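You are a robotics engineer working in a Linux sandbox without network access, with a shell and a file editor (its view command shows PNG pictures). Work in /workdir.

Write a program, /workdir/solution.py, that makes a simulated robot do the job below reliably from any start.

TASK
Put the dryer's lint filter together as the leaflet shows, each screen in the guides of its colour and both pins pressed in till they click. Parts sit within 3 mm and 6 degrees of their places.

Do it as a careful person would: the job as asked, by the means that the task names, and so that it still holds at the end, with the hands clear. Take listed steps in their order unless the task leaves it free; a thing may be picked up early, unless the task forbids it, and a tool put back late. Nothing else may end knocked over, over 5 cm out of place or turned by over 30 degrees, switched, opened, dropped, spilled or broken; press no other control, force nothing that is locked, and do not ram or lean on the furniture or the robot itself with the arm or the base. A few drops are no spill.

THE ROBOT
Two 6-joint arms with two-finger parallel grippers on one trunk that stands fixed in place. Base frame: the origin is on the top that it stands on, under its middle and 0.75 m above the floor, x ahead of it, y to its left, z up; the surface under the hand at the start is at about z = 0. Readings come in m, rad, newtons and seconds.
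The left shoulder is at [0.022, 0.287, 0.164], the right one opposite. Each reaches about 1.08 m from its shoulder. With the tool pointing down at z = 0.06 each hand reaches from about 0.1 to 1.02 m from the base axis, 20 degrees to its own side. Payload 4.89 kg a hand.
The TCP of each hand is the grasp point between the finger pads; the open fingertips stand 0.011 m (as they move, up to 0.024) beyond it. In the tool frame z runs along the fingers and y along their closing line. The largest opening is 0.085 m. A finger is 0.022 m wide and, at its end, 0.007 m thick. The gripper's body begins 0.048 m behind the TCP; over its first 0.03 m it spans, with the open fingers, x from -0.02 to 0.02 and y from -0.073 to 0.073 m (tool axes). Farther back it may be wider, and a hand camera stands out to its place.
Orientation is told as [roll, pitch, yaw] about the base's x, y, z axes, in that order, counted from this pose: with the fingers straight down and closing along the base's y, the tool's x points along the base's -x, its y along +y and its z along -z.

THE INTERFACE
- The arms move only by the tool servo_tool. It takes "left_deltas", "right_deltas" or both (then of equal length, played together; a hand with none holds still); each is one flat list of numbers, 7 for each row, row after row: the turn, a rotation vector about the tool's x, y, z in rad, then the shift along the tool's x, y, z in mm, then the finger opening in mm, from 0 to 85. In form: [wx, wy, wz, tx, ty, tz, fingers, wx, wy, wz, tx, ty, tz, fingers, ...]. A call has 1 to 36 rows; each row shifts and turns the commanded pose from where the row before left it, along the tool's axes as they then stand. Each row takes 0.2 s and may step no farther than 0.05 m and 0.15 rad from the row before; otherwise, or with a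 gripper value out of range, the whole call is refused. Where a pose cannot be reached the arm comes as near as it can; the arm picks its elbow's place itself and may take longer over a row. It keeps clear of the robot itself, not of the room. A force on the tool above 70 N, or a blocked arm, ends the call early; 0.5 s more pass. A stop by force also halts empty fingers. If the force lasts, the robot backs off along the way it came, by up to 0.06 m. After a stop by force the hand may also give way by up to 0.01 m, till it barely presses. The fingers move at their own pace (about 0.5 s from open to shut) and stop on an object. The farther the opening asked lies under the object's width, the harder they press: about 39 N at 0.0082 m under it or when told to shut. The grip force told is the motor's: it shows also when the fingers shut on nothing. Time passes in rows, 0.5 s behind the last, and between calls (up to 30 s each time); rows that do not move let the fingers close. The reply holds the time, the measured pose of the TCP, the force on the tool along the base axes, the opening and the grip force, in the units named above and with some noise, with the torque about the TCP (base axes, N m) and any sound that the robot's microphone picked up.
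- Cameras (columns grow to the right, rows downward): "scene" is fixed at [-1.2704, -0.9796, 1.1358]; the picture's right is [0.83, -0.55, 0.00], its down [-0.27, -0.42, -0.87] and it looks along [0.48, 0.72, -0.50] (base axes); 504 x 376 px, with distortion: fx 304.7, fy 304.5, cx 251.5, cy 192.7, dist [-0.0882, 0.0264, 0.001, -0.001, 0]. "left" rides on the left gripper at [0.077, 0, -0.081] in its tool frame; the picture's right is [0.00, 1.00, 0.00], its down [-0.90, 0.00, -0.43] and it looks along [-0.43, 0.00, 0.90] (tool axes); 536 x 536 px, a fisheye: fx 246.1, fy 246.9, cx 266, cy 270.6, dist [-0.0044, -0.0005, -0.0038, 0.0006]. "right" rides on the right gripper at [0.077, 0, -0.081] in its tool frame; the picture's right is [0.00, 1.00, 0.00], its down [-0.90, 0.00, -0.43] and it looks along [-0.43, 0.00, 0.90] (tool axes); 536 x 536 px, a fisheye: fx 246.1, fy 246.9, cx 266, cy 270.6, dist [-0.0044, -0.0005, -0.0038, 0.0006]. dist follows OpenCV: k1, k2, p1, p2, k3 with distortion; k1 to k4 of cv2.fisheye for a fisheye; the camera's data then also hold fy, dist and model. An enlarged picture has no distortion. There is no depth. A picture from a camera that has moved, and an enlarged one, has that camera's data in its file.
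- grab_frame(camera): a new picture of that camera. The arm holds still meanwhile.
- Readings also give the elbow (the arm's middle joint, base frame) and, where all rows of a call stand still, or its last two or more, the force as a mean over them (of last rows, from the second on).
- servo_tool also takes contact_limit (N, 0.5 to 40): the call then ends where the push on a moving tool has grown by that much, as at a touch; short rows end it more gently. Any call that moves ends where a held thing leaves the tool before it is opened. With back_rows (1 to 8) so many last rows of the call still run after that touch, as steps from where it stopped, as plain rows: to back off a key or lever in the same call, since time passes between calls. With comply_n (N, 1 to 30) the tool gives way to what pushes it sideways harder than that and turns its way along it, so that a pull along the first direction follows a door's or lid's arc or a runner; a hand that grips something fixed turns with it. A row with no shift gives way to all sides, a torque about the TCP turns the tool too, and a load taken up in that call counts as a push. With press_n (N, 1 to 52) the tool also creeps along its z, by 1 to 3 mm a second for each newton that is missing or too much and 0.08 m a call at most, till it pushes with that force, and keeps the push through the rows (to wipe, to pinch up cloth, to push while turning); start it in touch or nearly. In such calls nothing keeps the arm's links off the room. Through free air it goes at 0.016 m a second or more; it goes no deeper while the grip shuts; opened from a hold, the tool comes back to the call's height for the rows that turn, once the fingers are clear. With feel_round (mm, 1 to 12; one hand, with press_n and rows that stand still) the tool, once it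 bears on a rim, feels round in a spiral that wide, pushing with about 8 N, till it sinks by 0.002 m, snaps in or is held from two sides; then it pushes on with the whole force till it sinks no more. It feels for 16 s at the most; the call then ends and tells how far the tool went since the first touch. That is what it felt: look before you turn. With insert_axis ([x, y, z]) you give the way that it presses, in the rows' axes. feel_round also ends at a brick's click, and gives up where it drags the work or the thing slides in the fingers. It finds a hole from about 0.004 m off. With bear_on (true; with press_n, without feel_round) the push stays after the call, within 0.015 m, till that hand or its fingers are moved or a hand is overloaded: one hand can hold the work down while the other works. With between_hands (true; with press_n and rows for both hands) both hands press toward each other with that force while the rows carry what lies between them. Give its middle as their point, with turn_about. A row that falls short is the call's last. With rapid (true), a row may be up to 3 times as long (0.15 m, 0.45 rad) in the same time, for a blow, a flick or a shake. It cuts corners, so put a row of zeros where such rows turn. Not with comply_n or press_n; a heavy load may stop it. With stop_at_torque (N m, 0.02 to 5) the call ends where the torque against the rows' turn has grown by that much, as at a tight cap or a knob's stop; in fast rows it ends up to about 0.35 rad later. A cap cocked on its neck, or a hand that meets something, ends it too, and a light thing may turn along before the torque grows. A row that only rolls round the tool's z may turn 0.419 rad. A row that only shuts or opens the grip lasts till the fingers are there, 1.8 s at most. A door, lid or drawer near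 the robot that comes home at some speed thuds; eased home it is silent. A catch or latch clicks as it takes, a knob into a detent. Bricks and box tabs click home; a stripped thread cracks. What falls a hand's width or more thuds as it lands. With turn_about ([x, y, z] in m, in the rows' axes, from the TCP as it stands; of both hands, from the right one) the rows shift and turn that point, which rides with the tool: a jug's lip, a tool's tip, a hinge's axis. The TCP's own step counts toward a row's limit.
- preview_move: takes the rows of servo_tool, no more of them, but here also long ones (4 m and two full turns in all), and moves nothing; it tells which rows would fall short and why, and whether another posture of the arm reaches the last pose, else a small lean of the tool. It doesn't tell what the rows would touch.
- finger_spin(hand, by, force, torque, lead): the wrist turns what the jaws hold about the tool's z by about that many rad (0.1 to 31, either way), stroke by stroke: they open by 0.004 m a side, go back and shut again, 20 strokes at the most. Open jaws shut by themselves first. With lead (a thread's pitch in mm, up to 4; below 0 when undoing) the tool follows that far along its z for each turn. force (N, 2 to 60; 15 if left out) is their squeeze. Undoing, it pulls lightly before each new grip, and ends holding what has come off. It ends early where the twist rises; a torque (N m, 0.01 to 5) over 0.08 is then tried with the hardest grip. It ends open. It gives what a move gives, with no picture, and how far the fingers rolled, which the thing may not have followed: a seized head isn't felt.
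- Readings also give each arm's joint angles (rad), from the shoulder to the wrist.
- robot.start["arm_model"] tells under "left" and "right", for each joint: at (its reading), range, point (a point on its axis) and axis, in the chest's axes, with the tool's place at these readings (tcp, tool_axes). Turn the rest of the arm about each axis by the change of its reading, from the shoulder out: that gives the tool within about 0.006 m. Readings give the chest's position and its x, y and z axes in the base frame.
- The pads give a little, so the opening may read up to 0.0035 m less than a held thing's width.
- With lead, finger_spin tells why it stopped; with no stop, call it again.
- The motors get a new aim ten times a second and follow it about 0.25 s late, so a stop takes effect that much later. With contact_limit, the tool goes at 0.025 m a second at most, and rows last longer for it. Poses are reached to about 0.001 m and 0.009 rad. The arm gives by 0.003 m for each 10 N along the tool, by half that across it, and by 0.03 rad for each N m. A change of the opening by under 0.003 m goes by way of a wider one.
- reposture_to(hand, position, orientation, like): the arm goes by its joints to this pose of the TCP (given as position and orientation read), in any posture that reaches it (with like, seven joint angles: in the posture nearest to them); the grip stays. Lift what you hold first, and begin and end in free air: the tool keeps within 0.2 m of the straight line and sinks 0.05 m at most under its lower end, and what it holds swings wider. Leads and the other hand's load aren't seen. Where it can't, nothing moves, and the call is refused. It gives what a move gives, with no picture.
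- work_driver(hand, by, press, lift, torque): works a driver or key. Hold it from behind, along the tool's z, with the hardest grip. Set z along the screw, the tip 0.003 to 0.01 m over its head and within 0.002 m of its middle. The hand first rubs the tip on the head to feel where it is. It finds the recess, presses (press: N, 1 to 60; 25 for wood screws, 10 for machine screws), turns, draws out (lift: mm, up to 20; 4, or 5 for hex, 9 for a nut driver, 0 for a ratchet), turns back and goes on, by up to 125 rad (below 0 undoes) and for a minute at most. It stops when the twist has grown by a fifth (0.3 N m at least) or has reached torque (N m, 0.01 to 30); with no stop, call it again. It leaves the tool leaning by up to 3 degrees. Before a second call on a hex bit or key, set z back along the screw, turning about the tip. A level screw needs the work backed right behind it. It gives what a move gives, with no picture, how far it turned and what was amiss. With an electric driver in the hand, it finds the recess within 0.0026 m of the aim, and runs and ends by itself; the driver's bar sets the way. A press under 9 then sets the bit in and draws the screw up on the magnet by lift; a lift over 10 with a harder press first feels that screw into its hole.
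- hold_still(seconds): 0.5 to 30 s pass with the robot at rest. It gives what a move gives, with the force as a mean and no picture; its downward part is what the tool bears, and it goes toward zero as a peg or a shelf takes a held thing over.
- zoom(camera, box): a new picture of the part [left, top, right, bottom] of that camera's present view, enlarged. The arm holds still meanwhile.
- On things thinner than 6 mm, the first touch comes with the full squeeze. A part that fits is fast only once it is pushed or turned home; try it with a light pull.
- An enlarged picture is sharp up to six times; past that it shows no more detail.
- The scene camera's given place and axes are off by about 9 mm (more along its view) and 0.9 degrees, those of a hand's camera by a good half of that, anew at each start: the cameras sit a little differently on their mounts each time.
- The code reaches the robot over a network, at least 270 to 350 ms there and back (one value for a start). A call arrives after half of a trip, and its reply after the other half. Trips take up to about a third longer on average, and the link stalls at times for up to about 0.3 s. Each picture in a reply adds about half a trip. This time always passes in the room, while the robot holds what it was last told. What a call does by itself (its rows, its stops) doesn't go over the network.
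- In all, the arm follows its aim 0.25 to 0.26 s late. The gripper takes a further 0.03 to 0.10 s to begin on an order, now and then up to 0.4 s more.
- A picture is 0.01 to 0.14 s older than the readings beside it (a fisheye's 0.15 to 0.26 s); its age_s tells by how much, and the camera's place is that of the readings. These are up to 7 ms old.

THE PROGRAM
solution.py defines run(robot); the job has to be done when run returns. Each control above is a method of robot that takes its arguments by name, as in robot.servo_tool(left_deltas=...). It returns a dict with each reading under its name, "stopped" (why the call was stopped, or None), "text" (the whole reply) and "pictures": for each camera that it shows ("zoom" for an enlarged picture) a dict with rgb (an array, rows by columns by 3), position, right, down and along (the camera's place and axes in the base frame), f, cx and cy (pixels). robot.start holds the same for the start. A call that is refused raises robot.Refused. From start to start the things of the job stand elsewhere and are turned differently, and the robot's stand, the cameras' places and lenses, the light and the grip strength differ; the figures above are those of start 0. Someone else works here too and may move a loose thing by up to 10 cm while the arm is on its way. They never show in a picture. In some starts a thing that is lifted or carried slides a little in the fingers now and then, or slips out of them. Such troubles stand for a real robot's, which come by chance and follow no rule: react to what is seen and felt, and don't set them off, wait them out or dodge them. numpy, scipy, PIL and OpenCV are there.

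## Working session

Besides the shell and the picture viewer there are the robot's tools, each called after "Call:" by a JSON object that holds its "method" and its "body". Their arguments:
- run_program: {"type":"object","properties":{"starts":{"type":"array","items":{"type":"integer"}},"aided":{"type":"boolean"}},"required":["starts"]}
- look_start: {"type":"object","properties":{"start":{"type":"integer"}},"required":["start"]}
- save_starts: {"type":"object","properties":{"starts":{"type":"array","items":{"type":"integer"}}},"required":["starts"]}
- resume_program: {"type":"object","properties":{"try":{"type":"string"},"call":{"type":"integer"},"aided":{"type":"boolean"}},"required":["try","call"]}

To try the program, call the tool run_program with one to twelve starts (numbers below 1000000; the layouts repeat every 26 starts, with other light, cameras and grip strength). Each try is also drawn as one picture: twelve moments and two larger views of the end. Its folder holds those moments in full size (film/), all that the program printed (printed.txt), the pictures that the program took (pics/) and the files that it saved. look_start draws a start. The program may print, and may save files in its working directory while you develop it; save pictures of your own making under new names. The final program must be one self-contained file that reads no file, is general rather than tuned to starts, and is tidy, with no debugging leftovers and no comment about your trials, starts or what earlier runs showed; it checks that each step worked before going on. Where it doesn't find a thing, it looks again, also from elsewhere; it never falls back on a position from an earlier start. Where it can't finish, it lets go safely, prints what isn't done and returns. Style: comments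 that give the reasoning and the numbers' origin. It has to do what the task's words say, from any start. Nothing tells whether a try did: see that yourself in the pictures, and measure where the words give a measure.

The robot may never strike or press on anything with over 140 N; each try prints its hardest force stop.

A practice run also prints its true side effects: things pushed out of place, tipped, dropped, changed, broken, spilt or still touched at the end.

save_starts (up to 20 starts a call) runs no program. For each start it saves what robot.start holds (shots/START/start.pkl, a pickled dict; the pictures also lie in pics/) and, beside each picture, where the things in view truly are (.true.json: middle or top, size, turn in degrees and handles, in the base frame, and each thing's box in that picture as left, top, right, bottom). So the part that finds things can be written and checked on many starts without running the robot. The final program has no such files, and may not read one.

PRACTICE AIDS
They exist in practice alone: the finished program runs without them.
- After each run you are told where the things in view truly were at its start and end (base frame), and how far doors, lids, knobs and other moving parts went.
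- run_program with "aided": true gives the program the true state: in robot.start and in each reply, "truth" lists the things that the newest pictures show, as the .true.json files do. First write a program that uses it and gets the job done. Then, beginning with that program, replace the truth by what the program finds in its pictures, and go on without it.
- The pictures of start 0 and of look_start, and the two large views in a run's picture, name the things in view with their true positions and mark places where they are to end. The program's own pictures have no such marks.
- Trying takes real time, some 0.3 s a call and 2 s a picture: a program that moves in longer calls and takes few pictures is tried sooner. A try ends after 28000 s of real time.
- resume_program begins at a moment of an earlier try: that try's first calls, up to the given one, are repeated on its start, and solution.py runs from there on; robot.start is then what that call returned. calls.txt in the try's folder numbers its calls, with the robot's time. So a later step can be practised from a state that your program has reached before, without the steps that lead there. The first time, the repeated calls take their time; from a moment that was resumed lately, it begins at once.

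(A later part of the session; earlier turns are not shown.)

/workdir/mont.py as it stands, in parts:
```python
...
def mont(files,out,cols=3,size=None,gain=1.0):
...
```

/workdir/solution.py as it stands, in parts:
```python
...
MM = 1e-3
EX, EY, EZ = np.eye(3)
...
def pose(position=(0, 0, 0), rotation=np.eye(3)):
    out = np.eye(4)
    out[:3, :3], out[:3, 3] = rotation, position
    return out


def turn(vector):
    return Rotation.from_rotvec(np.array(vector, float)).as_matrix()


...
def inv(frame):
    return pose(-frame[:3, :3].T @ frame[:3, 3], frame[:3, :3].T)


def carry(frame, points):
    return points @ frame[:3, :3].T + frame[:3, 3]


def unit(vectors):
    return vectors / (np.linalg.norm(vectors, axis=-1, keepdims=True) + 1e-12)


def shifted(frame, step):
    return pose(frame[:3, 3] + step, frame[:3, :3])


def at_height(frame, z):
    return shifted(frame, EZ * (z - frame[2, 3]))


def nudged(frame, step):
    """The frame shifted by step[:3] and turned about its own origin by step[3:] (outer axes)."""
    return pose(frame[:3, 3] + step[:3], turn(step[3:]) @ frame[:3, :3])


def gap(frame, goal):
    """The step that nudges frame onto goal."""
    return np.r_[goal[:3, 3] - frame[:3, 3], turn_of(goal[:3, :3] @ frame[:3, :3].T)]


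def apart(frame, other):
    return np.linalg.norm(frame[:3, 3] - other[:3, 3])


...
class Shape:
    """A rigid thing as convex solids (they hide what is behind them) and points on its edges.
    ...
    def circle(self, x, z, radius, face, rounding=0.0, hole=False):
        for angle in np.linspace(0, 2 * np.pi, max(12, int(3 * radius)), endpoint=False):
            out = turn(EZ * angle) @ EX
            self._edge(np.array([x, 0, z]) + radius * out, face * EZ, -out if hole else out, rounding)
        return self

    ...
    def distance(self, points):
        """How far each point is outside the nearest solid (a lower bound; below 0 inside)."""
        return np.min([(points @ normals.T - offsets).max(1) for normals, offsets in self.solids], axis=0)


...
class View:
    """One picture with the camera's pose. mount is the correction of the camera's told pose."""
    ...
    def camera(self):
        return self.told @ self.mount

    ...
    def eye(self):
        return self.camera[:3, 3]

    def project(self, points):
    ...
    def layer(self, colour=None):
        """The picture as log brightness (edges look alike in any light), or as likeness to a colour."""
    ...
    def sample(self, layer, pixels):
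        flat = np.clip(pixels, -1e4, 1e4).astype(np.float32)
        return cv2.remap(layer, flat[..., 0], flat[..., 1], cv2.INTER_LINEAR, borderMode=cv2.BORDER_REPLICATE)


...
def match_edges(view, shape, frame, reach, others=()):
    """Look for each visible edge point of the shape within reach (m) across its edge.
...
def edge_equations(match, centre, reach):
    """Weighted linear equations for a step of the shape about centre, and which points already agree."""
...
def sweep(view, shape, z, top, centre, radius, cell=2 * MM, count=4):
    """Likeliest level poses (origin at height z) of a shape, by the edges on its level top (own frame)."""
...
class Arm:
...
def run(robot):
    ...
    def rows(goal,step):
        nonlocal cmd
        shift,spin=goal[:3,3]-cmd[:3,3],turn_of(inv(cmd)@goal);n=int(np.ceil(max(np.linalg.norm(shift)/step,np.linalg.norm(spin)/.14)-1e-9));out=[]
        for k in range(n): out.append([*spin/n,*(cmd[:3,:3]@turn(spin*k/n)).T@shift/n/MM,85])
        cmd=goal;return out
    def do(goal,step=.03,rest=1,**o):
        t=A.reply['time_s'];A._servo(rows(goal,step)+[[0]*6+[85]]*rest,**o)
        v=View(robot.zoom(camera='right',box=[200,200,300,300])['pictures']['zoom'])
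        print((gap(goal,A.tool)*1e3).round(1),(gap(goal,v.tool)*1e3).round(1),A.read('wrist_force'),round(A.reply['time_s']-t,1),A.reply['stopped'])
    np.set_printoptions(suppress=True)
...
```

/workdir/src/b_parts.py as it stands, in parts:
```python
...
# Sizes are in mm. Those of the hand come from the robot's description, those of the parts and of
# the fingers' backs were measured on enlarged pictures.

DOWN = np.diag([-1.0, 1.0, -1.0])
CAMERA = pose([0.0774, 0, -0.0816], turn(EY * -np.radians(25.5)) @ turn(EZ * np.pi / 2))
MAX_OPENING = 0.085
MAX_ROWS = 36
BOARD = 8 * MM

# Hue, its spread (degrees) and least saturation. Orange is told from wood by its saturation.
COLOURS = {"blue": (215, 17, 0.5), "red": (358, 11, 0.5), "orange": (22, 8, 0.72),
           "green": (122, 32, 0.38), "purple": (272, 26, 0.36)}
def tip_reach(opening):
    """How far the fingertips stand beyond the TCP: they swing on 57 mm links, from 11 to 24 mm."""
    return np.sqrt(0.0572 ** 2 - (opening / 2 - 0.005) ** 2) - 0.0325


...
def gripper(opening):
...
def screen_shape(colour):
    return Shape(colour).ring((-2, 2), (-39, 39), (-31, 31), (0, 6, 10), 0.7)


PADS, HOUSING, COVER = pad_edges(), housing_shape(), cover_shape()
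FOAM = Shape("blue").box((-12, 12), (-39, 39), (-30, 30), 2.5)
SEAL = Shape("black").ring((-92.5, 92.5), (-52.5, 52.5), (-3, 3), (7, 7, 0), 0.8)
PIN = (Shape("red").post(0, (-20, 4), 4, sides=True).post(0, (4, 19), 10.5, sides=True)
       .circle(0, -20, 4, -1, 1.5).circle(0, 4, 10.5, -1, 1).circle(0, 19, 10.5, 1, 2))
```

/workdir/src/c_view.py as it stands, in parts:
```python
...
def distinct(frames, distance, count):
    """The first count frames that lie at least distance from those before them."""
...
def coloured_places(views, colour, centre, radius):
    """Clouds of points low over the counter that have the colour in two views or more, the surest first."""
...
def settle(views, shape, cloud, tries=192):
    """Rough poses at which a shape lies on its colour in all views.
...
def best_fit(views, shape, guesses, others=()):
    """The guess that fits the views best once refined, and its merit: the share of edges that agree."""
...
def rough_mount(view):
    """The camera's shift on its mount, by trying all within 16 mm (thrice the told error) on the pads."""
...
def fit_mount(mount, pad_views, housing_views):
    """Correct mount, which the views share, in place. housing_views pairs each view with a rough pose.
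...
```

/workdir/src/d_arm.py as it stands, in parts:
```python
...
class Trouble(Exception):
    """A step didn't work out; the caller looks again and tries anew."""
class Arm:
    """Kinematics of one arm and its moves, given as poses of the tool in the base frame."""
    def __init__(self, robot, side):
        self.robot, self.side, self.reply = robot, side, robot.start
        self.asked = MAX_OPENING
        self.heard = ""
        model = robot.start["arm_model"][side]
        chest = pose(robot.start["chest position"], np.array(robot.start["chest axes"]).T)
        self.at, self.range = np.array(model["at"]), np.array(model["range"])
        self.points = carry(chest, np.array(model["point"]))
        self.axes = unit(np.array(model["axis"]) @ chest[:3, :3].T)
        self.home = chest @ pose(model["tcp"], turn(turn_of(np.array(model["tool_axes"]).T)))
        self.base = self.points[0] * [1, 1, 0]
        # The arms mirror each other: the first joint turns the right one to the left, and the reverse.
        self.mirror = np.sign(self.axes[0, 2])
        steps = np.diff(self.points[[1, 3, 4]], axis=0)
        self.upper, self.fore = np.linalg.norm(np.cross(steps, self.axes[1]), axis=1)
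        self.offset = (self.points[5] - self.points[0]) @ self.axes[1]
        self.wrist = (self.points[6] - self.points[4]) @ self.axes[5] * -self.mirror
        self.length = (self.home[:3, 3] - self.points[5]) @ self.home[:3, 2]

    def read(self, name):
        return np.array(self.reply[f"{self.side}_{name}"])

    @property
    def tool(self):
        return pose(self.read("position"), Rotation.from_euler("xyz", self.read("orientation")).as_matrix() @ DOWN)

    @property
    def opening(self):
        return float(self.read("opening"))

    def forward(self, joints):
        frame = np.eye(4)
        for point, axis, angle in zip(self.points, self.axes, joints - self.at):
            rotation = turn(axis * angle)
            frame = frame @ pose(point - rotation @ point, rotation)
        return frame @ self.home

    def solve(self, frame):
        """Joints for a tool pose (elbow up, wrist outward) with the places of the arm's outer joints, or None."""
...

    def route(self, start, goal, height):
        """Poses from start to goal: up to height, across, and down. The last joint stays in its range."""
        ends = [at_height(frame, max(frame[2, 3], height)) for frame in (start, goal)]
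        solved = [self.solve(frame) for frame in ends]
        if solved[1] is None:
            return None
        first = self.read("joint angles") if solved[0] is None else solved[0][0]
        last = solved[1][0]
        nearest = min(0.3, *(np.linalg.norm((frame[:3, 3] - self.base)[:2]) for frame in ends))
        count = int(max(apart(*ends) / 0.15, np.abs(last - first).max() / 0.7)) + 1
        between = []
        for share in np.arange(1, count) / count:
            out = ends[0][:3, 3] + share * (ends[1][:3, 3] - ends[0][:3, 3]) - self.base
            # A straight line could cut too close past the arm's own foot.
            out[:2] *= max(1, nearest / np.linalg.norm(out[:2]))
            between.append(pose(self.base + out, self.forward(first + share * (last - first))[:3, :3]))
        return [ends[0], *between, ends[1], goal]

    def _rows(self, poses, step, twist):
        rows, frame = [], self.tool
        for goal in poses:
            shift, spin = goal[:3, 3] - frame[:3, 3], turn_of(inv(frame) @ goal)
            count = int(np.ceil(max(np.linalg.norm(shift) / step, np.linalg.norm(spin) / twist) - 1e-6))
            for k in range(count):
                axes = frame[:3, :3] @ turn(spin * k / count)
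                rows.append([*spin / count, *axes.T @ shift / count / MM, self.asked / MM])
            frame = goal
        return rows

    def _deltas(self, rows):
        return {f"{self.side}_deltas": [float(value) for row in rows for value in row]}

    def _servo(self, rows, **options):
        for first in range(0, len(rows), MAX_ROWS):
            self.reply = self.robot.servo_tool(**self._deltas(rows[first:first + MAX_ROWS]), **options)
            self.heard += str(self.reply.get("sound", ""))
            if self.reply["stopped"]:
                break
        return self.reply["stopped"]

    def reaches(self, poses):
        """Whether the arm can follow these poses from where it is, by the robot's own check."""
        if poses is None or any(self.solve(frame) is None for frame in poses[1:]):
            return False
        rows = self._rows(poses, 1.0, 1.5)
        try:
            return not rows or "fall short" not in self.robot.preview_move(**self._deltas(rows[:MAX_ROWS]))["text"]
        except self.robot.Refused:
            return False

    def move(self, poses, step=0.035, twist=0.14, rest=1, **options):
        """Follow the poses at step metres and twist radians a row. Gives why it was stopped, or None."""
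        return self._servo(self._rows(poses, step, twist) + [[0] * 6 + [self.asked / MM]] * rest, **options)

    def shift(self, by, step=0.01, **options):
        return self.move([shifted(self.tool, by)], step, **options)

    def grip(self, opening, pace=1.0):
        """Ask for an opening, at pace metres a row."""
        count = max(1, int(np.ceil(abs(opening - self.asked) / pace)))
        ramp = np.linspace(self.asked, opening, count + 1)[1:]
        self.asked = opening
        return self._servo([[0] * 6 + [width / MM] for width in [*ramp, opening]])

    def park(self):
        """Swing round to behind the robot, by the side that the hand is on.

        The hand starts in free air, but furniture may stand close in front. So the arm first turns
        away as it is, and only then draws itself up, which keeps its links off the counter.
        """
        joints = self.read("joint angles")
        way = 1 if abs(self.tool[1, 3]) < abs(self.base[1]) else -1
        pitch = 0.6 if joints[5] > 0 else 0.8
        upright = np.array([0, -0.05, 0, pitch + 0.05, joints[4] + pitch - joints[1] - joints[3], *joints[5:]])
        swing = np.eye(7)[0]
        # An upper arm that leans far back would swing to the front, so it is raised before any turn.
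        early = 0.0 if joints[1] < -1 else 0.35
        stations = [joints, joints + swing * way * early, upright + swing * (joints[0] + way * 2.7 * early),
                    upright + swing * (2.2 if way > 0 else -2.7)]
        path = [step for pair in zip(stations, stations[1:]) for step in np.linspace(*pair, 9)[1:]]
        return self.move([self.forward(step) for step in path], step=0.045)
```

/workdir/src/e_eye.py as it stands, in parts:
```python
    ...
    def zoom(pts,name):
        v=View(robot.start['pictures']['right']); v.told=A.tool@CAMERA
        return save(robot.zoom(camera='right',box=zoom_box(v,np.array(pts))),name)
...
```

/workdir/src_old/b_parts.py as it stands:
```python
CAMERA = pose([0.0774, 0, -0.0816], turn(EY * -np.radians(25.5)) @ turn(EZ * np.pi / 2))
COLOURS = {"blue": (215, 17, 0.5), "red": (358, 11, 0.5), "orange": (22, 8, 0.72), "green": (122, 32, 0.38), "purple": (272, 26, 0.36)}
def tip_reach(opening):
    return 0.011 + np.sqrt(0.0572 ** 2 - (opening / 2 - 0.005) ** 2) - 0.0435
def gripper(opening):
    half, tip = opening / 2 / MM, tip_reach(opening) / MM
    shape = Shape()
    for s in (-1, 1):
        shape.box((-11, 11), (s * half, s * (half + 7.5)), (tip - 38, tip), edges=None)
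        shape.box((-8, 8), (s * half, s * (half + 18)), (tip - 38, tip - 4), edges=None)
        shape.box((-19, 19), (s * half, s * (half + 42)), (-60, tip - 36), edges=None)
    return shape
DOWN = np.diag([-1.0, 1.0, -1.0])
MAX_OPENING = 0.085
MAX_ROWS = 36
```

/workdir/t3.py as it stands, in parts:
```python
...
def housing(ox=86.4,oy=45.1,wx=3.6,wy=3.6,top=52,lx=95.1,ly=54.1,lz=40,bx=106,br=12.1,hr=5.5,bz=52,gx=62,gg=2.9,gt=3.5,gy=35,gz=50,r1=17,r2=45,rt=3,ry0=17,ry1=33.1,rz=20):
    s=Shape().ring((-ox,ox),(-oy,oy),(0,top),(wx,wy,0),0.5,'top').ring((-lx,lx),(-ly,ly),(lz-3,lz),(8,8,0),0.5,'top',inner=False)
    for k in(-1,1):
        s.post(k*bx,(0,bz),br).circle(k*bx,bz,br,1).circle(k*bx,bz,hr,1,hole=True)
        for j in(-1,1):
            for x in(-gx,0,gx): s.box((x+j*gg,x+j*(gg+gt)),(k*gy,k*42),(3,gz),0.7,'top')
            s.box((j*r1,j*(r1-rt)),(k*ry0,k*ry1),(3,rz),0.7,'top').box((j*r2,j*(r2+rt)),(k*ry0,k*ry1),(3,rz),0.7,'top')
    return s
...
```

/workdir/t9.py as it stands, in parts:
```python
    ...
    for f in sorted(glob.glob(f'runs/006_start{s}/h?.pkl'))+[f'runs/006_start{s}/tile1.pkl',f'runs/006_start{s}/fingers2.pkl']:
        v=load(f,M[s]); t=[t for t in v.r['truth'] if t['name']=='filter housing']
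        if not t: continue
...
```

```bash
cd /workdir && cat >> src/b_parts.py <<'E'
# ---------------------------------------------------------------- the leaflet

class Grasp:
    """A way to hold a part: the tool's pose in the part's frame.

    The fingers close along closing on width, with their tips at tip (mm), and point down the part
    but for lean (degrees). They still hold if they get spare mm less deep. cost ranks the ways.
    """

    def __init__(self, closing, way, width, tip, lean, spare, cost):
        self.width, self.spare, self.cost = width * MM, spare * MM, cost
        along = turn(closing * np.radians(lean)) @ -EZ
        self.tool = pose(np.array(tip) * MM - tip_reach(self.width) * along,
                         np.c_[np.cross(way * closing, along), way * closing, along])
        # 8 mm a side covers any error of the pictures; 2.5 mm a side is all the room between the blocks.
        self.wide, self.loose = min(self.width + 16 * MM, MAX_OPENING), self.width + 5 * MM


def grasps(closing, width, tip, leans, spare, cost=0.0):
    return [Grasp(closing, way, width, tip, lean, spare, cost) for lean in leans for way in (-1, 1)]


def lying_grasps(width, low, height, spare):
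    """Slanted holds on a part that lies on its -x side, so that a quarter turn of the hand stands it up.

    The lower corner of the pads, 11 mm from their middle, comes down to low (mm) under the part's axis.
    """
    return [grasp for lean in (25, 35, 45, 55, 65)
            for grasp in grasps(EY, width, (11 * np.cos(np.radians(lean)) - low, 0, height), [lean], spare, 3.0)]


class Part:
    """A part and its seat in the housing (mm).

    depth is its way from the first edge that it may meet down to the seat; it is guided well enough
    to be let go from fall above the seat. spins are the turns about its upright that change nothing,
    twins all such turns.
    """

    def __init__(self, name, shape, seat, depth, fall, holds, spins=2, reversible=True):
        self.name, self.shape, self.grasps = name, shape, holds
        self.seat, self.depth, self.fall = pose(np.array(seat) * MM), depth * MM, fall * MM
        self.spins = [pose(rotation=turn(EZ * 2 * np.pi * k / spins)) for k in range(spins)]
        self.twins = self.spins + [spin @ pose(rotation=turn(EX * np.pi)) for spin in self.spins if reversible]
        self.frame = None
        self.placed = False

    def error(self, frame, goal):
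        """The step from frame to goal, for the twin of frame that needs the least turn."""
        return min((gap(frame @ twin, goal) for twin in self.twins), key=lambda step: np.linalg.norm(step[3:]))


def leaflet():
    """The parts in the leaflet's order: foam blocks, screens, seal frame, cover, pins."""
    slight, steep = (0, -15, 15), (0, -15, 15, -30, 30, -45, 45)
    foam = (grasps(EX, 24, (0, 0, 5), steep, 10) + grasps(EY, 78, (0, 0, 10), steep[:5], 6, 2.0)
            + lying_grasps(78, 9, 9, 7))
    screen = grasps(EX, 4, (0, 0, 14), steep, 7) + lying_grasps(78, 1.4, 14, 1.5)
    # The seal is held by a short bar, because the blocks leave no room for a finger at the long ones.
    seal = grasps(EX, 7, (89, 0, -4), slight, 3) + grasps(EX, 7, (89, 0, -1), [0], 1, 2.0)
    cover = grasps(EY, 14, (0, 0, 31), [0], 5) + grasps(EY, 14, (0, 0, 34), slight[1:], 3)
    pin = grasps(EY, 21, (0, 0, 5), steep[:5], 5) + lying_grasps(21, 9, 4, 4)
    return [*(Part("foam block", FOAM, (x, 0, 34), 48, 20, foam) for x in (-30, 30)),
            *(Part(f"{colour} screen", screen_shape(colour), (x, 0, 35), 48, 24, screen)
              for colour, x in (("orange", -60), ("green", 0), ("purple", 60))),
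            Part("seal frame", SEAL, (0, 0, 43), 12, 16, seal),
            Part("cover", COVER, (0, 0, 46), 6, 2.5, cover, reversible=False),
            *(Part("pin", PIN, (x, 0, 48), 24, 14, pin, spins=24, reversible=False) for x in (-106, 106))]


E
python3 - <<'E'
s=open('/workdir/src/d_arm.py').read()
s=s.replace('''        self.heard = ""
''','''        self.heard = ""
        self.tool = self.measured()
''')
s=s.replace('''    @property
    def tool(self):
''','''    def measured(self):
''')
a=s.index('    def route(');b=s.index('    def _rows(')
s=s[:a]+'''    def route(self, goal, lift, centre=np.zeros(3)):
        """Poses to goal: up, across and down, with the last joint in its range.

        lift raises a pose to a safe height. The hand turns about centre (tool frame), so that a load
        sweeps as little as it can.
        """
        ends = [lift(self.tool), lift(goal)]
        solved = [self.solve(frame) for frame in ends]
        if solved[1] is None:
            return None
        first = self.read("joint angles") if solved[0] is None else solved[0][0]
        last = solved[1][0]
        places = [carry(frame, centre) for frame in ends]
        hand = -self.length * EZ
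        nearest = min(0.25, *(np.linalg.norm((carry(frame, hand) - self.base)[:2]) for frame in ends))
        count = int(max(apart(*ends) / 0.15, np.abs(last - first).max() / 0.5)) + 1
        between = []
        for share in np.arange(1, count) / count:
            rotation = self.forward(first + share * (last - first))[:3, :3]
            frame = pose(places[0] + share * (places[1] - places[0]) - rotation @ centre, rotation)
            # A straight line could cut too close past the arm's own foot.
            out = (carry(frame, hand) - self.base) * [1, 1, 0]
            between.append(lift(shifted(frame, out * max(0, nearest / np.linalg.norm(out) - 1))))
        return [ends[0], *between, ends[1], goal]

'''+s[b:]
a=s.index('    def _servo(');b=s.index('    def reaches(')
s=s[:a]+'''    def _servo(self, rows, goal, **options):
        for first in range(0, len(rows), MAX_ROWS):
            self.reply = self.robot.servo_tool(**self._deltas(rows[first:first + MAX_ROWS]), **options)
            self.heard += self.reply["text"]
            dbg_reply(self)  # DBG
            if self.reply["stopped"]:
                break
        # The goal is known more finely than a reading, so it stands for the pose if the reading agrees.
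        off = gap(goal, self.measured())
        there = np.linalg.norm(off[:3]) < 2.5 * MM and np.linalg.norm(off[3:]) < 0.015
        self.tool = goal if there and not self.reply["stopped"] else self.measured()
        return self.reply["stopped"]

'''+s[b:]
s=s.replace("[[0] * 6 + [self.asked / MM]] * rest, **options)","[[0] * 6 + [self.asked / MM]] * rest, poses[-1], **options)")
s=s.replace("for width in [*ramp, opening]])","for width in [*ramp, opening]], self.tool)")
a=s.index('    def park(self):')
s=s[:a]+'''    def park(self):
        """Swing round to behind the robot, by the side that the hand is on.

        The hand starts in free air, but furniture may stand close in front of it and hang above.
        So the arm first turns away as it is. Then it draws itself up, which keeps its links off
        the counter: soon on the way past the trunk, and little by little on the way round outside.
        """
        joints, swing = self.read("joint angles"), np.eye(7)[0]
        inward = abs(self.tool[1, 3]) < abs(self.base[1])
        heading = turn(EZ * self.mirror * joints[0]) @ EX
        if heading @ (self.tool[:3, 3] - self.base) > 0:
            lean, bend, early, behind = -0.05, 0.65 if joints[5] > 0 else 0.85, 0.35, 2.2 if inward else -2.7
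        else:
            # The arm reaches backward over its own shoulder, and can't leave that posture on the way.
            lean, bend, early, behind = -0.5, 0.35, 0.0, joints[0] + (1.7 if inward else -1.7)
        upright = np.array([0, lean, 0, bend, joints[4] + lean + bend - joints[1] - joints[3], *joints[5:]])
        stations = [joints, joints + swing * (early if inward else -early), upright + swing * behind]
        if inward:
            stations.insert(2, upright + swing * (joints[0] + early + 0.6))
        path = [step for pair in zip(stations, stations[1:]) for step in np.linspace(*pair, 11)[1:]]
        return self.move([self.forward(step) for step in path], step=0.045)


'''
open('/workdir/src/d_arm.py','w').write(s)
E
cat > src/e_scene.py <<'E'
# ---------------------------------------------------------------- knowing where things are

class Scene:
    """What stands where, as the working hand's camera has seen it, and safe travel over it."""

    def __init__(self, robot, arm):
        self.robot, self.arm = robot, arm
        self.mount = np.eye(4)
        self.parts = leaflet()
        self.housing = None
        self.overviews = []
        self.surveys = 0
        self.fence = None
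        self.held, self.in_hand = None, None

    # ---- the model

    def things(self, but=None):
        """(shape, pose) of all that is known to stand on the counter."""
        known = [(part.shape, part.frame) for part in self.parts
                 if part.frame is not None and part not in (but, self.held)]
        return known + ([] if self.housing is None or but is HOUSING else [(HOUSING, self.housing)])

    def load(self, tool):
        return [(self.held.shape, tool @ self.in_hand)] if self.held else []

    def seat(self, part):
        return self.housing @ part.seat

    def lid(self):
        """The cover once it is on, else None."""
        return next((part for part in self.parts if part.shape is COVER and part.placed), None)

    def move_housing(self, frame):
        for part in self.parts:
            if part.placed:
                part.frame = frame @ inv(self.housing) @ part.frame
        self.housing = frame

    def clearance(self, points, but=None):
        nearest = [0.05]
        for shape, frame in self.things(but):
            local = carry(inv(frame), points)
            near = np.all((local > shape.corners.min(0) - 0.05) & (local < shape.corners.max(0) + 0.05), axis=1)
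            if near.any():
                nearest.append(shape.distance(local[near]).min())
        return min(nearest)

    def trespass(self, points):
        """How far points stand out of the patch that the parts and the robot span, where all is known."""
        return np.max(points[:, :2] @ self.fence[:, :2].T + self.fence[:, 2])

    # ---- travel

    def lift(self, tool):
        """The pose raised till hand and load pass 18 mm over everything; screens stand 70 mm high."""
        points = [carry(tool, gripper(0.0).corners), carry(tool, gripper(MAX_OPENING).corners), carry(tool, BULK)]
        points += [carry(frame, shape.corners) for shape, frame in self.load(tool)]
        top = max([0.07] + [carry(frame, shape.corners)[:, 2].max() for shape, frame in self.things()])
        return shifted(tool, EZ * max(0, top + 0.018 - np.vstack(points)[:, 2].min()))

    def route(self, goal):
        return self.arm.route(goal, self.lift, self.in_hand[:3, 3] if self.held else np.zeros(3))

    def travel(self, *goals):
        """Go to the first of the goals that can be reached."""
        for goal in goals:
            route = self.route(goal)
            if self.arm.reaches(route):
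                stopped = self.arm.move(route, rest=2)
                if stopped or apart(self.arm.tool, goal) > 0.01:
                    raise Trouble(f"the hand didn't arrive ({stopped})")
                return
        raise Trouble("the hand can't get there")

    # ---- pictures

    def _view(self, picture):
        view = View(picture, self.mount, self.arm.opening)
        self.arm.tool = view.tool
        dbg_view(view)  # DBG
        return view

    def overview(self):
        return self._view(self.robot.grab_frame(camera=self.arm.side)["pictures"][self.arm.side])

    def close_up(self, points, margin=0.012):
        """An enlarged picture that holds the points, with margin (m) round them."""
        lens = View(self.robot.start["pictures"][self.arm.side], np.eye(4))
        local = carry(inv(self.arm.tool @ CAMERA @ self.mount), points)
        depth = np.maximum(local[:, 2:], 0.02)
        plane = np.clip(np.vstack([(local[:, :2] + side) / depth for side in (-margin, margin)]), -1.6, 1.6)
        middle, half = (plane.min(0) + plane.max(0)) / 2, np.ptp(plane, axis=0).max() / 2
        # The enlarged picture spans the box's corners, which the fisheye draws in more than its sides.
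        low, high, far = middle - half, middle + half, np.abs(middle) + half
        sides = [[low[0], far[1], 1], [far[0], low[1], 1], [high[0], far[1], 1], [far[0], high[1], 1]]
        pixels = lens.project(carry(lens.camera, np.array(sides)))[range(4), [0, 1, 0, 1]]
        first = np.clip(pixels[:2], 0, len(lens.rgb) - 41)
        box = [*first, *np.clip(pixels[2:], first + 40, len(lens.rgb) - 1)]
        return self._view(self.robot.zoom(camera=self.arm.side, box=[float(x) for x in box])["pictures"]["zoom"])

    # ---- finding

    def stations(self, round_number):
        """Places to look from, 0.3 m up in the middle of the reach, round the housing if it is known."""
        middle = self.robot.start[f"{self.arm.side}_position"][1] if self.housing is None else self.housing[1, 3]
        pattern = [[(0.34, 0.0, 0.0), (0.36, -0.15, 0.0), (0.27, 0.19, 0.0)],
                   [(0.36, 0.17, 0.6), (0.22, 0.0, -0.6), (0.32, -0.17, -0.6)],
                   [(0.28, -0.2, 0.6), (0.4, 0.0, 0.0), (0.22, 0.2, -0.6)]][round_number % 3]
        return [pose([x, middle + y, 0.3], turn(EZ * yaw) @ DOWN) for x, y, yaw in pattern]

    def look_round(self, round_number):
        for station in self.stations(round_number):
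            if self.arm.reaches(self.route(station)):
                self.travel(station)
                yield self.overview()

    def headed(self, view, frame):
        """The housing's pose turned so that its orange guides are at -x; as before if they don't show."""
        tops = np.array([[x + side, y, 52] for x in (-60, 60) for side in (-4.6, 4.6) for y in (-37, 37)]) * MM
        pixels = view.project(carry(frame, tops))[None]
        tint = (view.sample(view.layer("purple"), pixels) - view.sample(view.layer("orange"), pixels))[0]
        vote = tint @ np.sign(tops[:, 0]) + (0 if self.housing is None else 0.5 * frame[:3, 0] @ self.housing[:3, 0])
        if abs(vote) < 0.2:
            raise Trouble("the colours of the guides don't show")
        return frame if vote > 0 else frame @ pose(rotation=turn(EZ * np.pi))

    def find_housing(self):
        """Search for the housing from above. The first time it also serves to calibrate the camera."""
        lid = self.lid()
        shape, z, top = (COVER, lid.frame[2, 3], 0.029) if lid else (HOUSING, 0, 0.052)
        for round_number in range(2):
            for view in self.look_round(round_number):
                others = self.load(view.tool)
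                fits = [refine([view], shape, guess, LEVEL, (6, 4, 3, 2), others)
                        for guess in sweep(view, shape, z, top, view.eye, 0.3)]
                frame = max(fits, key=lambda fit: fit[1])[0]
                view = self.close_up(carry(frame, shape.corners))
                # Till the camera is calibrated the housing may seem to hover or lean a little.
                frame, agree = refine([view], shape, frame, (0.01, 0.01, 0.002, 0.01, 0.01, 0.1), others=others)
                dbg("find_housing", frame, agree)  # DBG
                if agree > 0.6:
                    frame = at_height(levelled(frame), z)
                    frame = self.headed(view, frame @ inv(lid.seat) if lid else frame)
                    return self.calibrate(frame) if self.housing is None else self.move_housing(frame)
        raise Trouble("the housing wasn't found")

    def calibrate(self, frame):
        """Fit the camera's mount to the pads and to the housing, seen from near by with the hand turned."""
        pads, housings = [], []
        for yaw in (-0.8, 0.8):
            self.travel(*(pose(frame[:3, 3] + [x, 0, 0.15], turn(EZ * yaw) @ DOWN) for x in (0.02, 0.08)))
            housings.append((self.close_up(carry(frame, HOUSING.corners)), frame))
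            pads.append(self.pad_view())
        fit_mount(self.mount, pads, housings)
        self.housing = frame
        dbg("mount", self.mount)  # DBG
        self.follow_housing(housings[-1][0])

    def pad_view(self):
        return View(self.close_up(carry(self.arm.tool, PADS.edges[:, :3]), 0.011).picture, self.mount)

    def follow_housing(self, view):
        """Update the housing's pose from a close view; under the cover, by the cover. False if it's gone."""
        lid = self.lid()
        shape, frame = (COVER, lid.frame) if lid else (HOUSING, self.housing)
        others = self.things(lid or HOUSING) + self.load(view.tool)
        fits = [refine([view], shape, frame, LEVEL, reaches, others)
                for reaches in ((1.2, 0.8, 0.6, 0.6), (5, 3, 2, 1.2, 0.8, 0.6))]
        found, agree = max(fits, key=lambda fit: fit[1])
        dbg("follow", gap(frame, found) * 1e3, [fit[1] for fit in fits])  # DBG
        if agree > 0.6:
            self.move_housing(found @ inv(frame) @ self.housing)
        return agree > 0.6

    def candidates(self, part, views, centre, radius):
        """Where a part may be, the likeliest first, with the merit of each fit."""
        shape, others = part.shape, self.things(part)
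        if shape.colour in COLOURS:
            groups = [settle(views, shape, cloud) for cloud in coloured_places(views, shape.colour, centre, radius)]
        else:
            # Seal and cover lie on their board, or else on the counter or on the housing.
            top, levels = (0.003, (0.023, 0.003, 0.06)) if shape is SEAL else (0.029, (BOARD, 0.055))
            view = views[self.surveys % len(views)]
            groups = [[guess] for z in levels[:1 if part.frame is None and self.surveys < 2 else None]
                      for guess in sweep(view, shape, z, top, centre, radius)]
        fits = sorted((best_fit(views, shape, group, others) for group in groups), key=lambda fit: -fit[1])
        # Real parts score 0.7 and more; toys, guides and the leaflet's drawings less than 0.4.
        return [(frame, merit) for frame, merit in fits if merit > 0.45 and not self.taken(part, frame)]

    def taken(self, part, frame):
        """Whether a fit has only caught something already known that looks alike: a twin, or an oblong."""
        oblongs = (HOUSING, SEAL, COVER)
        for shape, other in self.things(part):
            if shape is part.shape and apart(frame, other) < 0.018:
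                return True
            if shape in oblongs and part.shape is COVER and apart(frame, other) < 0.06 and frame[2, 3] < 0.035:
                return True
        return False

    def survey(self):
        """Look over the whole counter from new places and find the loose parts."""
        views = list(self.look_round(self.surveys))
        self.surveys += 1
        if len(views) < 2:
            raise Trouble("no place to look from")
        loose = [part for part in self.parts if not part.placed]
        for part in loose:
            part.frame = None
        for shape, alike in itertools.groupby(loose, key=lambda part: part.shape):
            alike = list(alike)
            found = self.candidates(alike[0], views, self.housing[:3, 3], 0.48)
            for part, frame in zip(alike, distinct([frame for frame, _ in found], 0.018, len(alike))):
                part.frame = rested(shape, frame)
            dbg("survey", alike[0].name, [(frame, merit) for frame, merit in found])  # DBG
        spanned = [carry(frame, shape.corners) for shape, frame in self.things()]
        spanned += [[foot, foot - 0.3 * EX] for foot in (self.arm.base, np.zeros(3))]
        self.spanned = np.vstack([*spanned, self.spanned]) if self.fence is not None else np.vstack(spanned)
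        self.fence = ConvexHull(self.spanned[:, :2]).equations

    def begin(self):
        self.travel(*self.stations(0))
        self.mount[:] = rough_mount(self.pad_view())
        self.find_housing()


def levelled(frame):
    """The frame with its most upright axis set plumb."""
    axis = np.abs(frame[2, :3]).argmax()
    up = frame[:3, axis] * np.sign(frame[2, axis])
    return nudged(frame, np.r_[0, 0, 0, unit(np.cross(up, EZ)) * np.arccos(min(1, up[2]))])


def rested(shape, frame):
    """A fitted pose, levelled if its tilt is mere noise. A pin on its 8 mm tip can't lean at all."""
    tilt = np.linalg.norm(gap(frame, levelled(frame))[3:])
    if tilt < np.radians(30 if shape is PIN and abs(frame[2, 2]) > 0.8 else 2.5):
        frame = levelled(frame)
    if shape is PIN and abs(frame[2, 2]) < 0.8:
        across = unit(np.cross(frame[:3, 2], EZ))
        frame = pose(frame[:3, 3], np.c_[np.cross(across, frame[:3, 2]), across, frame[:3, 2]])
    return frame


E
cat > src/f_job.py <<'E'
# ---------------------------------------------------------------- the job

class Job:
    """Fits the parts one after the other with one hand, and checks each."""

    def __init__(self, robot):
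        self.arm = Arm(robot, "right")
        self.scene = Scene(robot, self.arm)
        self.failed = []

    # ---- choosing how to hold

    def hand_cost(self, tool, openings, part):
        """How awkward a pose of the hand is; infinite if it is out of reach or touches anything but part."""
        lean = np.arccos(np.clip(-tool[2, 2], -1, 1))
        solved = self.arm.solve(tool) if lean < np.radians(68) else None
        if solved is None:
            return np.inf
        joints, wrist = solved
        fingers = carry(tool, np.vstack([gripper(opening).edges[:, :3] for opening in openings]))
        bulk = np.vstack([carry(tool, BULK), (wrist[:, None] + JOINT).reshape(-1, 3)])
        tight = self.scene.clearance(fingers, part)
        roomy = min(self.scene.clearance(bulk, part), bulk[:, 2].min() - BOARD)
        if tight < 0.4 * MM or fingers[:, 2].min() < -0.5 * MM or roomy < 5 * MM:
            return np.inf
        # An upright hand, 60 mm round, must fit over any part; further out may stand furniture.
        outside = max(0, self.scene.trespass(bulk) - 0.06)
        return (1.5 * lean + max(0, 1 - tight / 0.008) + 2 * max(0, 1 - roomy / 0.035) + outside / 0.025
                + 2 * max(0, abs(joints[6]) - 2.5))

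    def placings(self, part, in_hand, opening):
        """Ways to seat a part held so: (cost, spin, height over the seat at which to let go), best first."""
        ways = []
        for spin in part.spins:
            tool = self.scene.seat(part) @ spin @ inv(in_hand)
            if self.arm.solve(tool) is not None and self.arm.solve(shifted(tool, EZ * 0.09)) is not None:
                for drop in np.arange(0, part.fall + 1e-6, 2 * MM):
                    cost = self.hand_cost(shifted(tool, EZ * drop), [opening], part)
                    if cost < np.inf:
                        ways.append((cost + drop / 0.01, spin, drop))
                        break
        return sorted(ways, key=lambda way: way[0])

    def plan(self, part):
        """The best grasp with which the part can be both taken and seated, and the hand's pose on the part."""
        ways = []
        for grasp in part.grasps:
            picks = []
            for twin in part.twins:
                tool = part.frame @ twin @ grasp.tool
                tried = sum(apart(tool, old) < 0.015 and np.linalg.norm(gap(tool, old)[3:]) < 0.5
                            for old in self.failed)
                swing = np.linalg.norm(gap(self.arm.tool, tool)[3:])
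                cost = self.hand_cost(tool, [grasp.wide, grasp.width], part) + 2 * tried + 0.15 * swing
                if cost < np.inf:
                    picks.append((cost, twin @ grasp.tool))
            for placing in self.placings(part, inv(grasp.tool), grasp.loose)[:1] if picks else []:
                ways += [(grasp.cost + cost + placing[0], grasp, hold) for cost, hold in picks]
        for cost, grasp, hold in sorted(ways, key=lambda way: way[0])[:25]:
            if self.arm.reaches(self.scene.route(part.frame @ hold)):
                dbg("plan", cost, grasp.width, part.frame @ hold, len(ways))  # DBG
                return grasp, hold
        raise Trouble(f"no way to take the {part.name}")

    # ---- taking

    def inspect(self, part):
        """Hover over the part and measure it in two close views. Gives the grasp and the hand's pose for it."""
        scene = self.scene
        for _ in range(3):
            hover = scene.lift(part.frame @ self.plan(part)[1])
            # 80 mm to the side gives depth; the wide open fingers hide nothing there.
            aside = [shifted(hover, side * unit(hover[:3, 1] * [1, 1, 0]) + 0.02 * EZ) for side in (-0.08, 0.08)]
            views = []
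            for goals in (sorted(aside, key=lambda tool: scene.trespass(carry(tool, BULK))), [hover]):
                scene.travel(*goals)
                views.append(scene.close_up(carry(part.frame, part.shape.corners), 0.02))
            guesses = [part.frame]
            if part.shape.colour in COLOURS:
                guesses += settle(views, part.shape, carry(part.frame, 0.3 * part.shape.corners))
            frame, merit = best_fit(views, part.shape, guesses, scene.things(part))
            # The last view alone must agree too, or the part was moved between the two.
            fresh = frame is not None and refine(views[1:], part.shape, frame, LOOSE, [0.8], scene.things(part))[1]
            dbg("inspect", part.name, frame, merit, fresh)  # DBG
            if min(merit, fresh) < 0.45 or scene.taken(part, frame):
                part.frame = None
                raise Trouble(f"the {part.name} isn't where it was")
            part.frame = rested(part.shape, frame)
            grasp, hold = self.plan(part)
            step = gap(hover, scene.lift(part.frame @ hold))
            if np.linalg.norm(step[:3]) < 0.02 and np.linalg.norm(step[3:]) < 0.3:
                break
        return grasp, part.frame @ hold

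    def take(self, part):
        arm, scene = self.arm, self.scene
        grasp, tool = self.inspect(part)
        # The fingers come down in the plane of their pads, which isn't plumb if the part leans.
        up = unit(EZ - tool[:3, 1] * tool[2, 1])
        above = shifted(tool, up * 0.03)
        arm.asked = grasp.wide
        stopped = arm.move(scene.route(scene.lift(above)), rest=0)
        stopped = stopped or arm.move([above, shifted(tool, up * 0.01)], 0.005, rest=0, contact_limit=TOUCH)
        stopped = stopped or arm.move([tool], 0.002, rest=0, contact_limit=TOUCH)
        if stopped:
            # Closing makes the fingers longer, so they first come off what they have touched.
            arm.shift(up * (tip_reach(grasp.width) - tip_reach(grasp.wide)))
        if apart(arm.tool, tool) > grasp.spare + MM:
            self.failed.append(tool)
            raise Trouble(f"something is in the way at the {part.name}")
        # Slowly up to the part, which may stand on a narrow foot, then with the full squeeze.
        arm.grip(max(0, grasp.width - 9 * MM), 3 * MM)
        dbg("gripped", arm.opening, gap(tool, arm.measured()) * 1e3)  # DBG
        if not self.holds(grasp):
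            self.failed.append(tool)
            arm.grip(max(grasp.wide, min(arm.opening + 0.01, MAX_OPENING)))
            raise Trouble(f"the fingers missed the {part.name}")
        scene.held, scene.in_hand = part, inv(arm.tool) @ tool @ inv(grasp.tool)
        self.grasp, self.origin = grasp, arm.tool
        arm.shift(EZ * 0.03, 0.008, rest=0)

    def holds(self, grasp):
        """The pads give by up to 3.5 mm; on nothing they close to within a millimetre of what is asked."""
        return max(grasp.width - 4.5 * MM, self.arm.asked + 0.8 * MM) < self.arm.opening < grasp.width + 3 * MM

    # ---- seating

    def check_hold(self):
        """See how the part sits in the fingers now; it may have slid or turned between the pads."""
        scene, part = self.scene, self.scene.held
        if not self.holds(self.grasp):
            raise Trouble(f"the {part.name} slipped out of the fingers")
        view = scene.close_up(carry(self.arm.tool @ scene.in_hand, part.shape.corners))
        expected, pads = view.tool @ scene.in_hand, view.tool @ pose(EZ * 0.015)
        slack = (0.001, 0.001, 0.001, 0.05 if part.shape is SEAL else 0.01, 0.01, 0.01)
        frame, agree = refine([view], part.shape, expected, slack, (3, 2, 1.2, 0.8, 0.6), pivot=pads)
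        dbg("hold", gap(scene.in_hand, inv(view.tool) @ frame) * 1e3, agree, self.arm.opening)  # DBG
        scene.in_hand = inv(view.tool) @ frame

    def goal(self, spin, height):
        """The hand's pose with the held part at height over its seat."""
        return shifted(self.scene.seat(self.scene.held) @ spin @ inv(self.scene.in_hand), EZ * height)

    def sees_housing(self):
        return self.scene.follow_housing(self.scene.close_up(carry(self.scene.housing, HOUSING.corners), 0.005))

    def bring(self, part):
        """Carry the part over its seat, following the housing if it was moved. Gives the spin and the drop."""
        scene = self.scene
        for _ in range(3):
            ways = [way for way in self.placings(part, scene.in_hand, self.grasp.loose)[:6]
                    if self.arm.reaches(scene.route(self.goal(*way[1:])))]
            if not ways:
                break
            _, spin, drop = ways[0]
            hover = scene.lift(self.goal(spin, 0))
            lookouts = [hover]
            if part.shape is COVER:
                # The cover hides what is under it, so the last look is from beside the housing.
                lookouts = [hover @ pose(step) for step in (0.12 * EY, -0.12 * EY, -0.09 * EX)]
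                lookouts.sort(key=lambda tool: apart(tool, self.origin))
            scene.travel(*lookouts)
            self.check_hold()
            if self.sees_housing():
                if part.shape is COVER:
                    scene.travel(scene.lift(self.goal(spin, 0)))
                return spin, drop
            scene.find_housing()
        raise Trouble(f"the {part.name} can't be brought to its place")

    def lower(self, part):
        """Feel the part down into its seat. Where it meets an edge, look again and try beside it."""
        arm, scene = self.arm, self.scene
        for beside in np.array([(0, 0), (0, 0), (0, 0.8), (0, -0.8), (1.2, 0), (-1.2, 0), (2.5, 0), (-2.5, 0)]) * MM:
            spin, drop = self.bring(part)
            if arm.move([scene.lift(self.goal(spin, 0)), self.goal(spin, part.depth + 6 * MM)], 0.005,
                        contact_limit=TOUCH):
                continue
            self.check_hold()
            if part.shape is not COVER and not self.sees_housing():
                continue
            across = unit(arm.tool[:3, 1] * [1, 1, 0])
            seated = shifted(self.goal(spin, 0), beside[0] * np.cross(EZ, across) + beside[1] * across)
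            dbg("correct", gap(arm.tool, shifted(seated, EZ * (part.depth + 6 * MM))) * 1e3, drop)  # DBG
            # A stop comes 0.25 s late, so the mouth is passed at 6 mm a second: 1.5 mm or 5 N too far.
            heights = [part.depth + 3 * MM, max(drop, part.depth - 4 * MM)]
            if not arm.move([shifted(seated, EZ * z) for z in heights], 0.0012, rest=0, contact_limit=TOUCH):
                arm.move([shifted(seated, EZ * drop)], 0.0025, contact_limit=1.5 * TOUCH)
            left = arm.measured()[2, 3] - seated[2, 3]
            dbg("lowered", left * 1e3, arm.read("wrist_force"), arm.read("moment"))  # DBG
            if left < part.fall + MM:
                return
        raise Trouble(f"the {part.name} doesn't go in")

    def let_go(self):
        part = self.scene.held
        part.frame = self.arm.tool @ self.scene.in_hand
        self.arm.grip(self.grasp.loose, 4 * MM)
        self.scene.held = None
        self.arm.move([shifted(self.arm.tool, EZ * 0.03)], 0.008, rest=0)
        self.rise()

    def rise(self):
        """Straight up to the travelling height, and only there open wide."""
        self.arm.move([self.scene.lift(self.arm.tool)], 0.02, rest=0 if self.arm.asked < MAX_OPENING else 1)
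        if self.arm.asked < MAX_OPENING:
            self.arm.grip(MAX_OPENING)

    def press(self, part, force):
        """Push on top of a part with the shut fingertips."""
        arm, scene = self.arm, self.scene
        top = carry(part.frame, part.shape.corners)[:, 2].max()
        tools = [at_height(scene.seat(part) @ spin @ pose(rotation=part.grasps[0].tool[:3, :3]), top + tip_reach(0))
                 for spin in (np.eye(4), pose(rotation=turn(EZ * np.pi)))]
        tools.sort(key=lambda tool: np.linalg.norm(gap(arm.tool, tool)[3:]))
        arm.asked = 0.0
        scene.travel(*(scene.lift(tool) for tool in tools))
        arm.move([at_height(arm.tool, tools[0][2, 3] + 2 * MM)], 0.004, rest=0, contact_limit=TOUCH)
        arm.move([arm.tool], rest=10, press_n=force)
        dbg("pressed", arm.measured(), arm.read("wrist_force"))  # DBG
        self.rise()

    def seated(self, part):
        """Look whether the part sits in its place, well within the task's 3 mm and 6 degrees."""
        scene = self.scene
        if part.shape is not COVER and not self.sees_housing():
            scene.find_housing()
        seat = scene.seat(part)
        view = scene.close_up(carry(seat, part.shape.corners))
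        slack = (0.002, 0.002, 0.005, 0.03, 0.03, 0.03)
        fits = [refine([view], part.shape, shifted(seat, EZ * z), slack, others=scene.things(part))
                for z in np.arange(0, part.depth + 0.003, 0.006)]
        part.frame, agree = max(fits, key=lambda fit: fit[1])
        error = part.error(part.frame, seat)
        dbg("seated", part.name, error * 1e3, agree, [fit[1] for fit in fits])  # DBG
        if agree < 0.45:
            part.frame = None
            raise Trouble(f"the {part.name} isn't in the housing")
        return np.linalg.norm(error[:3]) < 2.6 * MM and np.linalg.norm(error[3:5]) < np.radians(4)

    def fit(self, part):
        self.take(part)
        self.arm.heard = ""
        self.lower(part)
        if part.shape is PIN and self.grasp.cost == 0:
            self.arm.move([self.arm.tool], rest=8, press_n=25, insert_axis=[float(x) for x in -self.arm.tool[2, :3]])
            dbg("pushed", self.arm.measured() @ self.scene.in_hand, self.arm.read("wrist_force"))  # DBG
        self.let_go()
        if part.shape is PIN and "click" not in self.arm.heard:
            self.press(part, 35)
        part.placed = self.seated(part)
        dbg_truth(self)  # DBG

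    def recover(self):
        """After trouble: put back what is still held, and bring the hand up."""
        scene = self.scene
        if scene.held and self.holds(self.grasp):
            scene.travel(scene.lift(self.origin))
            self.arm.move([self.origin], 0.003, contact_limit=TOUCH)
            self.let_go()
        elif scene.held:
            scene.held.frame, scene.held = None, None
        self.rise()

    def work(self):
        scene = self.scene
        scene.begin()
        for _ in range(len(scene.parts) + 3):
            part = next((part for part in scene.parts if not part.placed), None)
            if part is None:
                break
            try:
                if part.frame is None:
                    scene.survey()
                if part.frame is None:
                    raise Trouble(f"the {part.name} wasn't found")
                self.fit(part)
            except Trouble as trouble:
                print(f"{trouble}; looking again")
                self.recover()
        self.arm.shift(EZ * 0.08, 0.03)


def run(robot):
    dbg_start(robot)  # DBG
    Arm(robot, "left").park()
    job = Job(robot)
    job.work()
    missing = [part.name for part in job.scene.parts if not part.placed]
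    print(f"not fitted: {', '.join(missing)}" if missing else "the filter is together")
E
python3 - <<'E'
s=open('/workdir/src/b_parts.py').read()
s=s.replace('''BOARD = 8 * MM
''','''BOARD = 8 * MM
# The force that counts as a touch (N): five times the noise of the readings.
TOUCH = 3.5
''')
s=s.replace('''PADS, HOUSING''','''# Points on the hand behind the fingers (its body and the camera), and round a joint of the wrist.
BULK = (Shape().box((-34, 34), (-34, 34), (-190, -85)).box((30, 100), (-23, 23), (-112, -70)).edges[::3, :3])
JOINT = 0.058 * unit(np.array([step for step in itertools.product((-1, 0, 1), repeat=3) if any(step)], float))
PADS, HOUSING''')
open('/workdir/src/b_parts.py','w').write(s)
s=open('/workdir/src/d_arm.py').read()
s=s.replace("return self._servo(self._rows(poses, step, twist) + [[0] * 6 + [self.asked / MM]] * rest, poses[-1], **options)","""rows, still = self._rows(poses, step, twist), [0] * 6 + [self.asked / MM]
        return self._servo(rows + [still] * (rest if rows else max(rest, 1)), poses[-1], **options)""")
open('/workdir/src/d_arm.py','w').write(s)
E
cat > src/z_debug.py <<'E'


import pickle, time, traceback, builtins
np.set_printoptions(precision=2, suppress=True, linewidth=220)
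_D = dict(views=[], t=0, log=None, n=0)
def _f(x):
    if isinstance(x, np.ndarray) and x.shape == (4, 4):
        return '<%s|%s>' % (' '.join('%.1f' % v for v in x[:3, 3] * 1e3), ' '.join('%.1f' % v for v in Rotation.from_matrix(x[:3, :3]).as_euler('xyz', True)))
    if isinstance(x, np.ndarray): return '[' + ' '.join('%.2f' % v if abs(v) < 10 else '%.0f' % v for v in x.ravel()) + ']'
    if isinstance(x, (list, tuple)): return '(' + ' '.join(_f(v) for v in x) + ')'
    if isinstance(x, (float, np.floating)): return '%.3g' % x
    return str(x)
def dbg(*a):
    _D['log'].write('%5.1f v%d c%d ' % (_D['t'], len(_D['views']) - 1, _D['n']) + ' '.join(_f(x) for x in a) + '\n'); _D['log'].flush()
def print(*a):
    builtins.print(*a); dbg('PRINT', *a)
def dbg_start(robot): pass
def dbg_view(view):
    if len(_D['views']) > 6: _D['views'][-6]._layers = {}; _D['views'][-6]._nearest = {}
    view.fits = {}; view.truth = _D.get('truth'); view.call = _D['n']; view.op = _D.get('op'); _D['views'].append(view)
_known = ('time_s', 'left_', 'right_', 'chest', 'right joints', 'left joints', 'stops so', 'hardest')
def dbg_reply(arm):
    r = arm.reply; _D['t'] = r['time_s']; _D['op'] = arm.opening
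    extra = [l for l in r['text'].split('\n') if not l.startswith(_known)]
    if extra or r['stopped']: dbg('  reply', ' / '.join(extra)[:330], arm.measured(), arm.read('wrist_force'), arm.read('moment'))
def dbg_truth(job):
    t = _D.get('truth')
    if not t: return
    h = [x for x in t if x['name'] == 'filter housing']
    if not h: return
    H = pose(np.array(h[0]['centre']) * [1, 1, 0], turn(EZ * np.radians(h[0]['yaw'])))
    dbg('  truth', H, job.scene.housing, *[(x['name'][:11], carry(inv(H), np.array(x['centre'])) * 1e3, x.get('tilt')) for x in t if x is not h[0] and np.linalg.norm((np.array(x['centre']) - H[:3, 3])[:2]) < .112])
_refine = refine
def refine(views, shape, frame, slack, reaches=(3, 2, 1.2, 0.8, 0.8), others=(), pivot=None):
    out = _refine(views, shape, frame, slack, reaches, others, pivot)
    for v in views:
        if hasattr(v, 'fits') and out[1] >= v.fits.get(shape, (0, -1))[1]: v.fits[shape] = (out[0], out[1], others, frame)
    return out
class _Robot:
    def __init__(self, r): self.r = r; self.start = r.start; self.Refused = r.Refused
    def __getattr__(self, name):
        def call(**k):
            _D['n'] += 1
            out = getattr(self.r, name)(**k)
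            if out.get('truth') and out.get('pictures'): _D['truth'] = out['truth']
            if name == 'preview_move' and 'fall short' in out['text']: dbg('  preview', out['text'][:200].replace('\n', ' '))
            return out
        return call
_run = run
def _name(sh): return {id(HOUSING): 'housing', id(COVER): 'cover'}.get(id(sh), sh.colour)
def run(robot):
    _D['log'] = open('log.txt', 'w'); t0 = time.time()
    try: _run(_Robot(robot))
    except Exception:
        dbg(traceback.format_exc()); raise
    finally:
        dbg('real', time.time() - t0, 'cpu', time.process_time())
        pickle.dump([dict(picture={**v.picture, 'rgb': cv2.imencode('.png', np.asarray(v.picture['rgb'], 'u1'))[1]}, mount=v.mount, op=v.op, truth=v.truth, call=v.call,
                          fits={_name(s): (f[0], f[1], [(_name(a), b) for a, b in f[2]], f[3]) for s, f in v.fits.items()}) for v in _D['views']], open('views.pkl', 'wb'))
E
cat > build.sh <<'E'
#!/bin/bash
cd /workdir
if [ "$1" = final ]; then cat src/{a_geom,b_parts,c_view,d_arm,e_scene,f_job}.py | grep -v '# DBG$' > solution.py
else cat src/{a_geom,b_parts,c_view,d_arm,e_scene,f_job,z_debug}.py > solution.py; fi
python3 -c "exec(open('/workdir/solution.py').read())" && wc -l solution.py
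E
chmod +x build.sh; ./build.sh; df -h /workdir | tail -1
cat >> lib.py <<'E'
SH={'housing':HOUSING,'cover':COVER,'blue':FOAM,'black':SEAL,'red':PIN,**{c:screen_shape(c) for c in('orange','green','purple')}}
def views(run):
    out=[]
    for d in pickle.load(open(glob.glob(f'/workdir/runs/{run}/views.pkl')[0],'rb')):
        out.append(d)
    return out
def V(d):
    v=View({**d['picture'],'rgb':cv2.imdecode(d['picture']['rgb'],1)},d['mount'],d['op']);v.d=d;return v
def show(run,ids,scale=1.0,cols=3,plain=False):
    D=views(run);ims=[]
    for i in ids:
        v=V(D[i]);im=cv2.resize((255*(v.rgb[...,::-1]/255)**.7).astype('u1'),None,fx=scale,fy=scale,interpolation=cv2.INTER_CUBIC)
        for n,(T,q,oth,_) in ({} if plain else v.d['fits']).items():
            m=match_edges(v,SH[n],T,.8e-3,[(SH[a],b) for a,b in oth])
            if not len(m[0]): continue
            for p,a in zip((v.project(m[0])+.5)*scale-.5,edge_equations(m,T[:3,3],.8e-3)[2]): cv2.circle(im,tuple(int(x*16) for x in p),16,(0,255,0) if a else (0,0,255),-1,cv2.LINE_AA,4)
        cv2.putText(im,str(i),(4,20),0,.7,(0,255,255),2);ims.append(im)
    mont(ims,'/workdir/v/a.png',cols)
E
cat > show.py <<'E'
import sys
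from lib import *
a=sys.argv[1:];plain='-p' in a;a=[x for x in a if x!='-p']
ids=[int(x) for x in a[1].split(',')];show(a[0],ids,float(a[2]) if len(a)>2 else 1.0,int(a[3]) if len(a)>3 else min(3,len(ids)),plain)
E
```

```text
1436 solution.py
/dev/vda        252G  1.8G   80G   3% /
```

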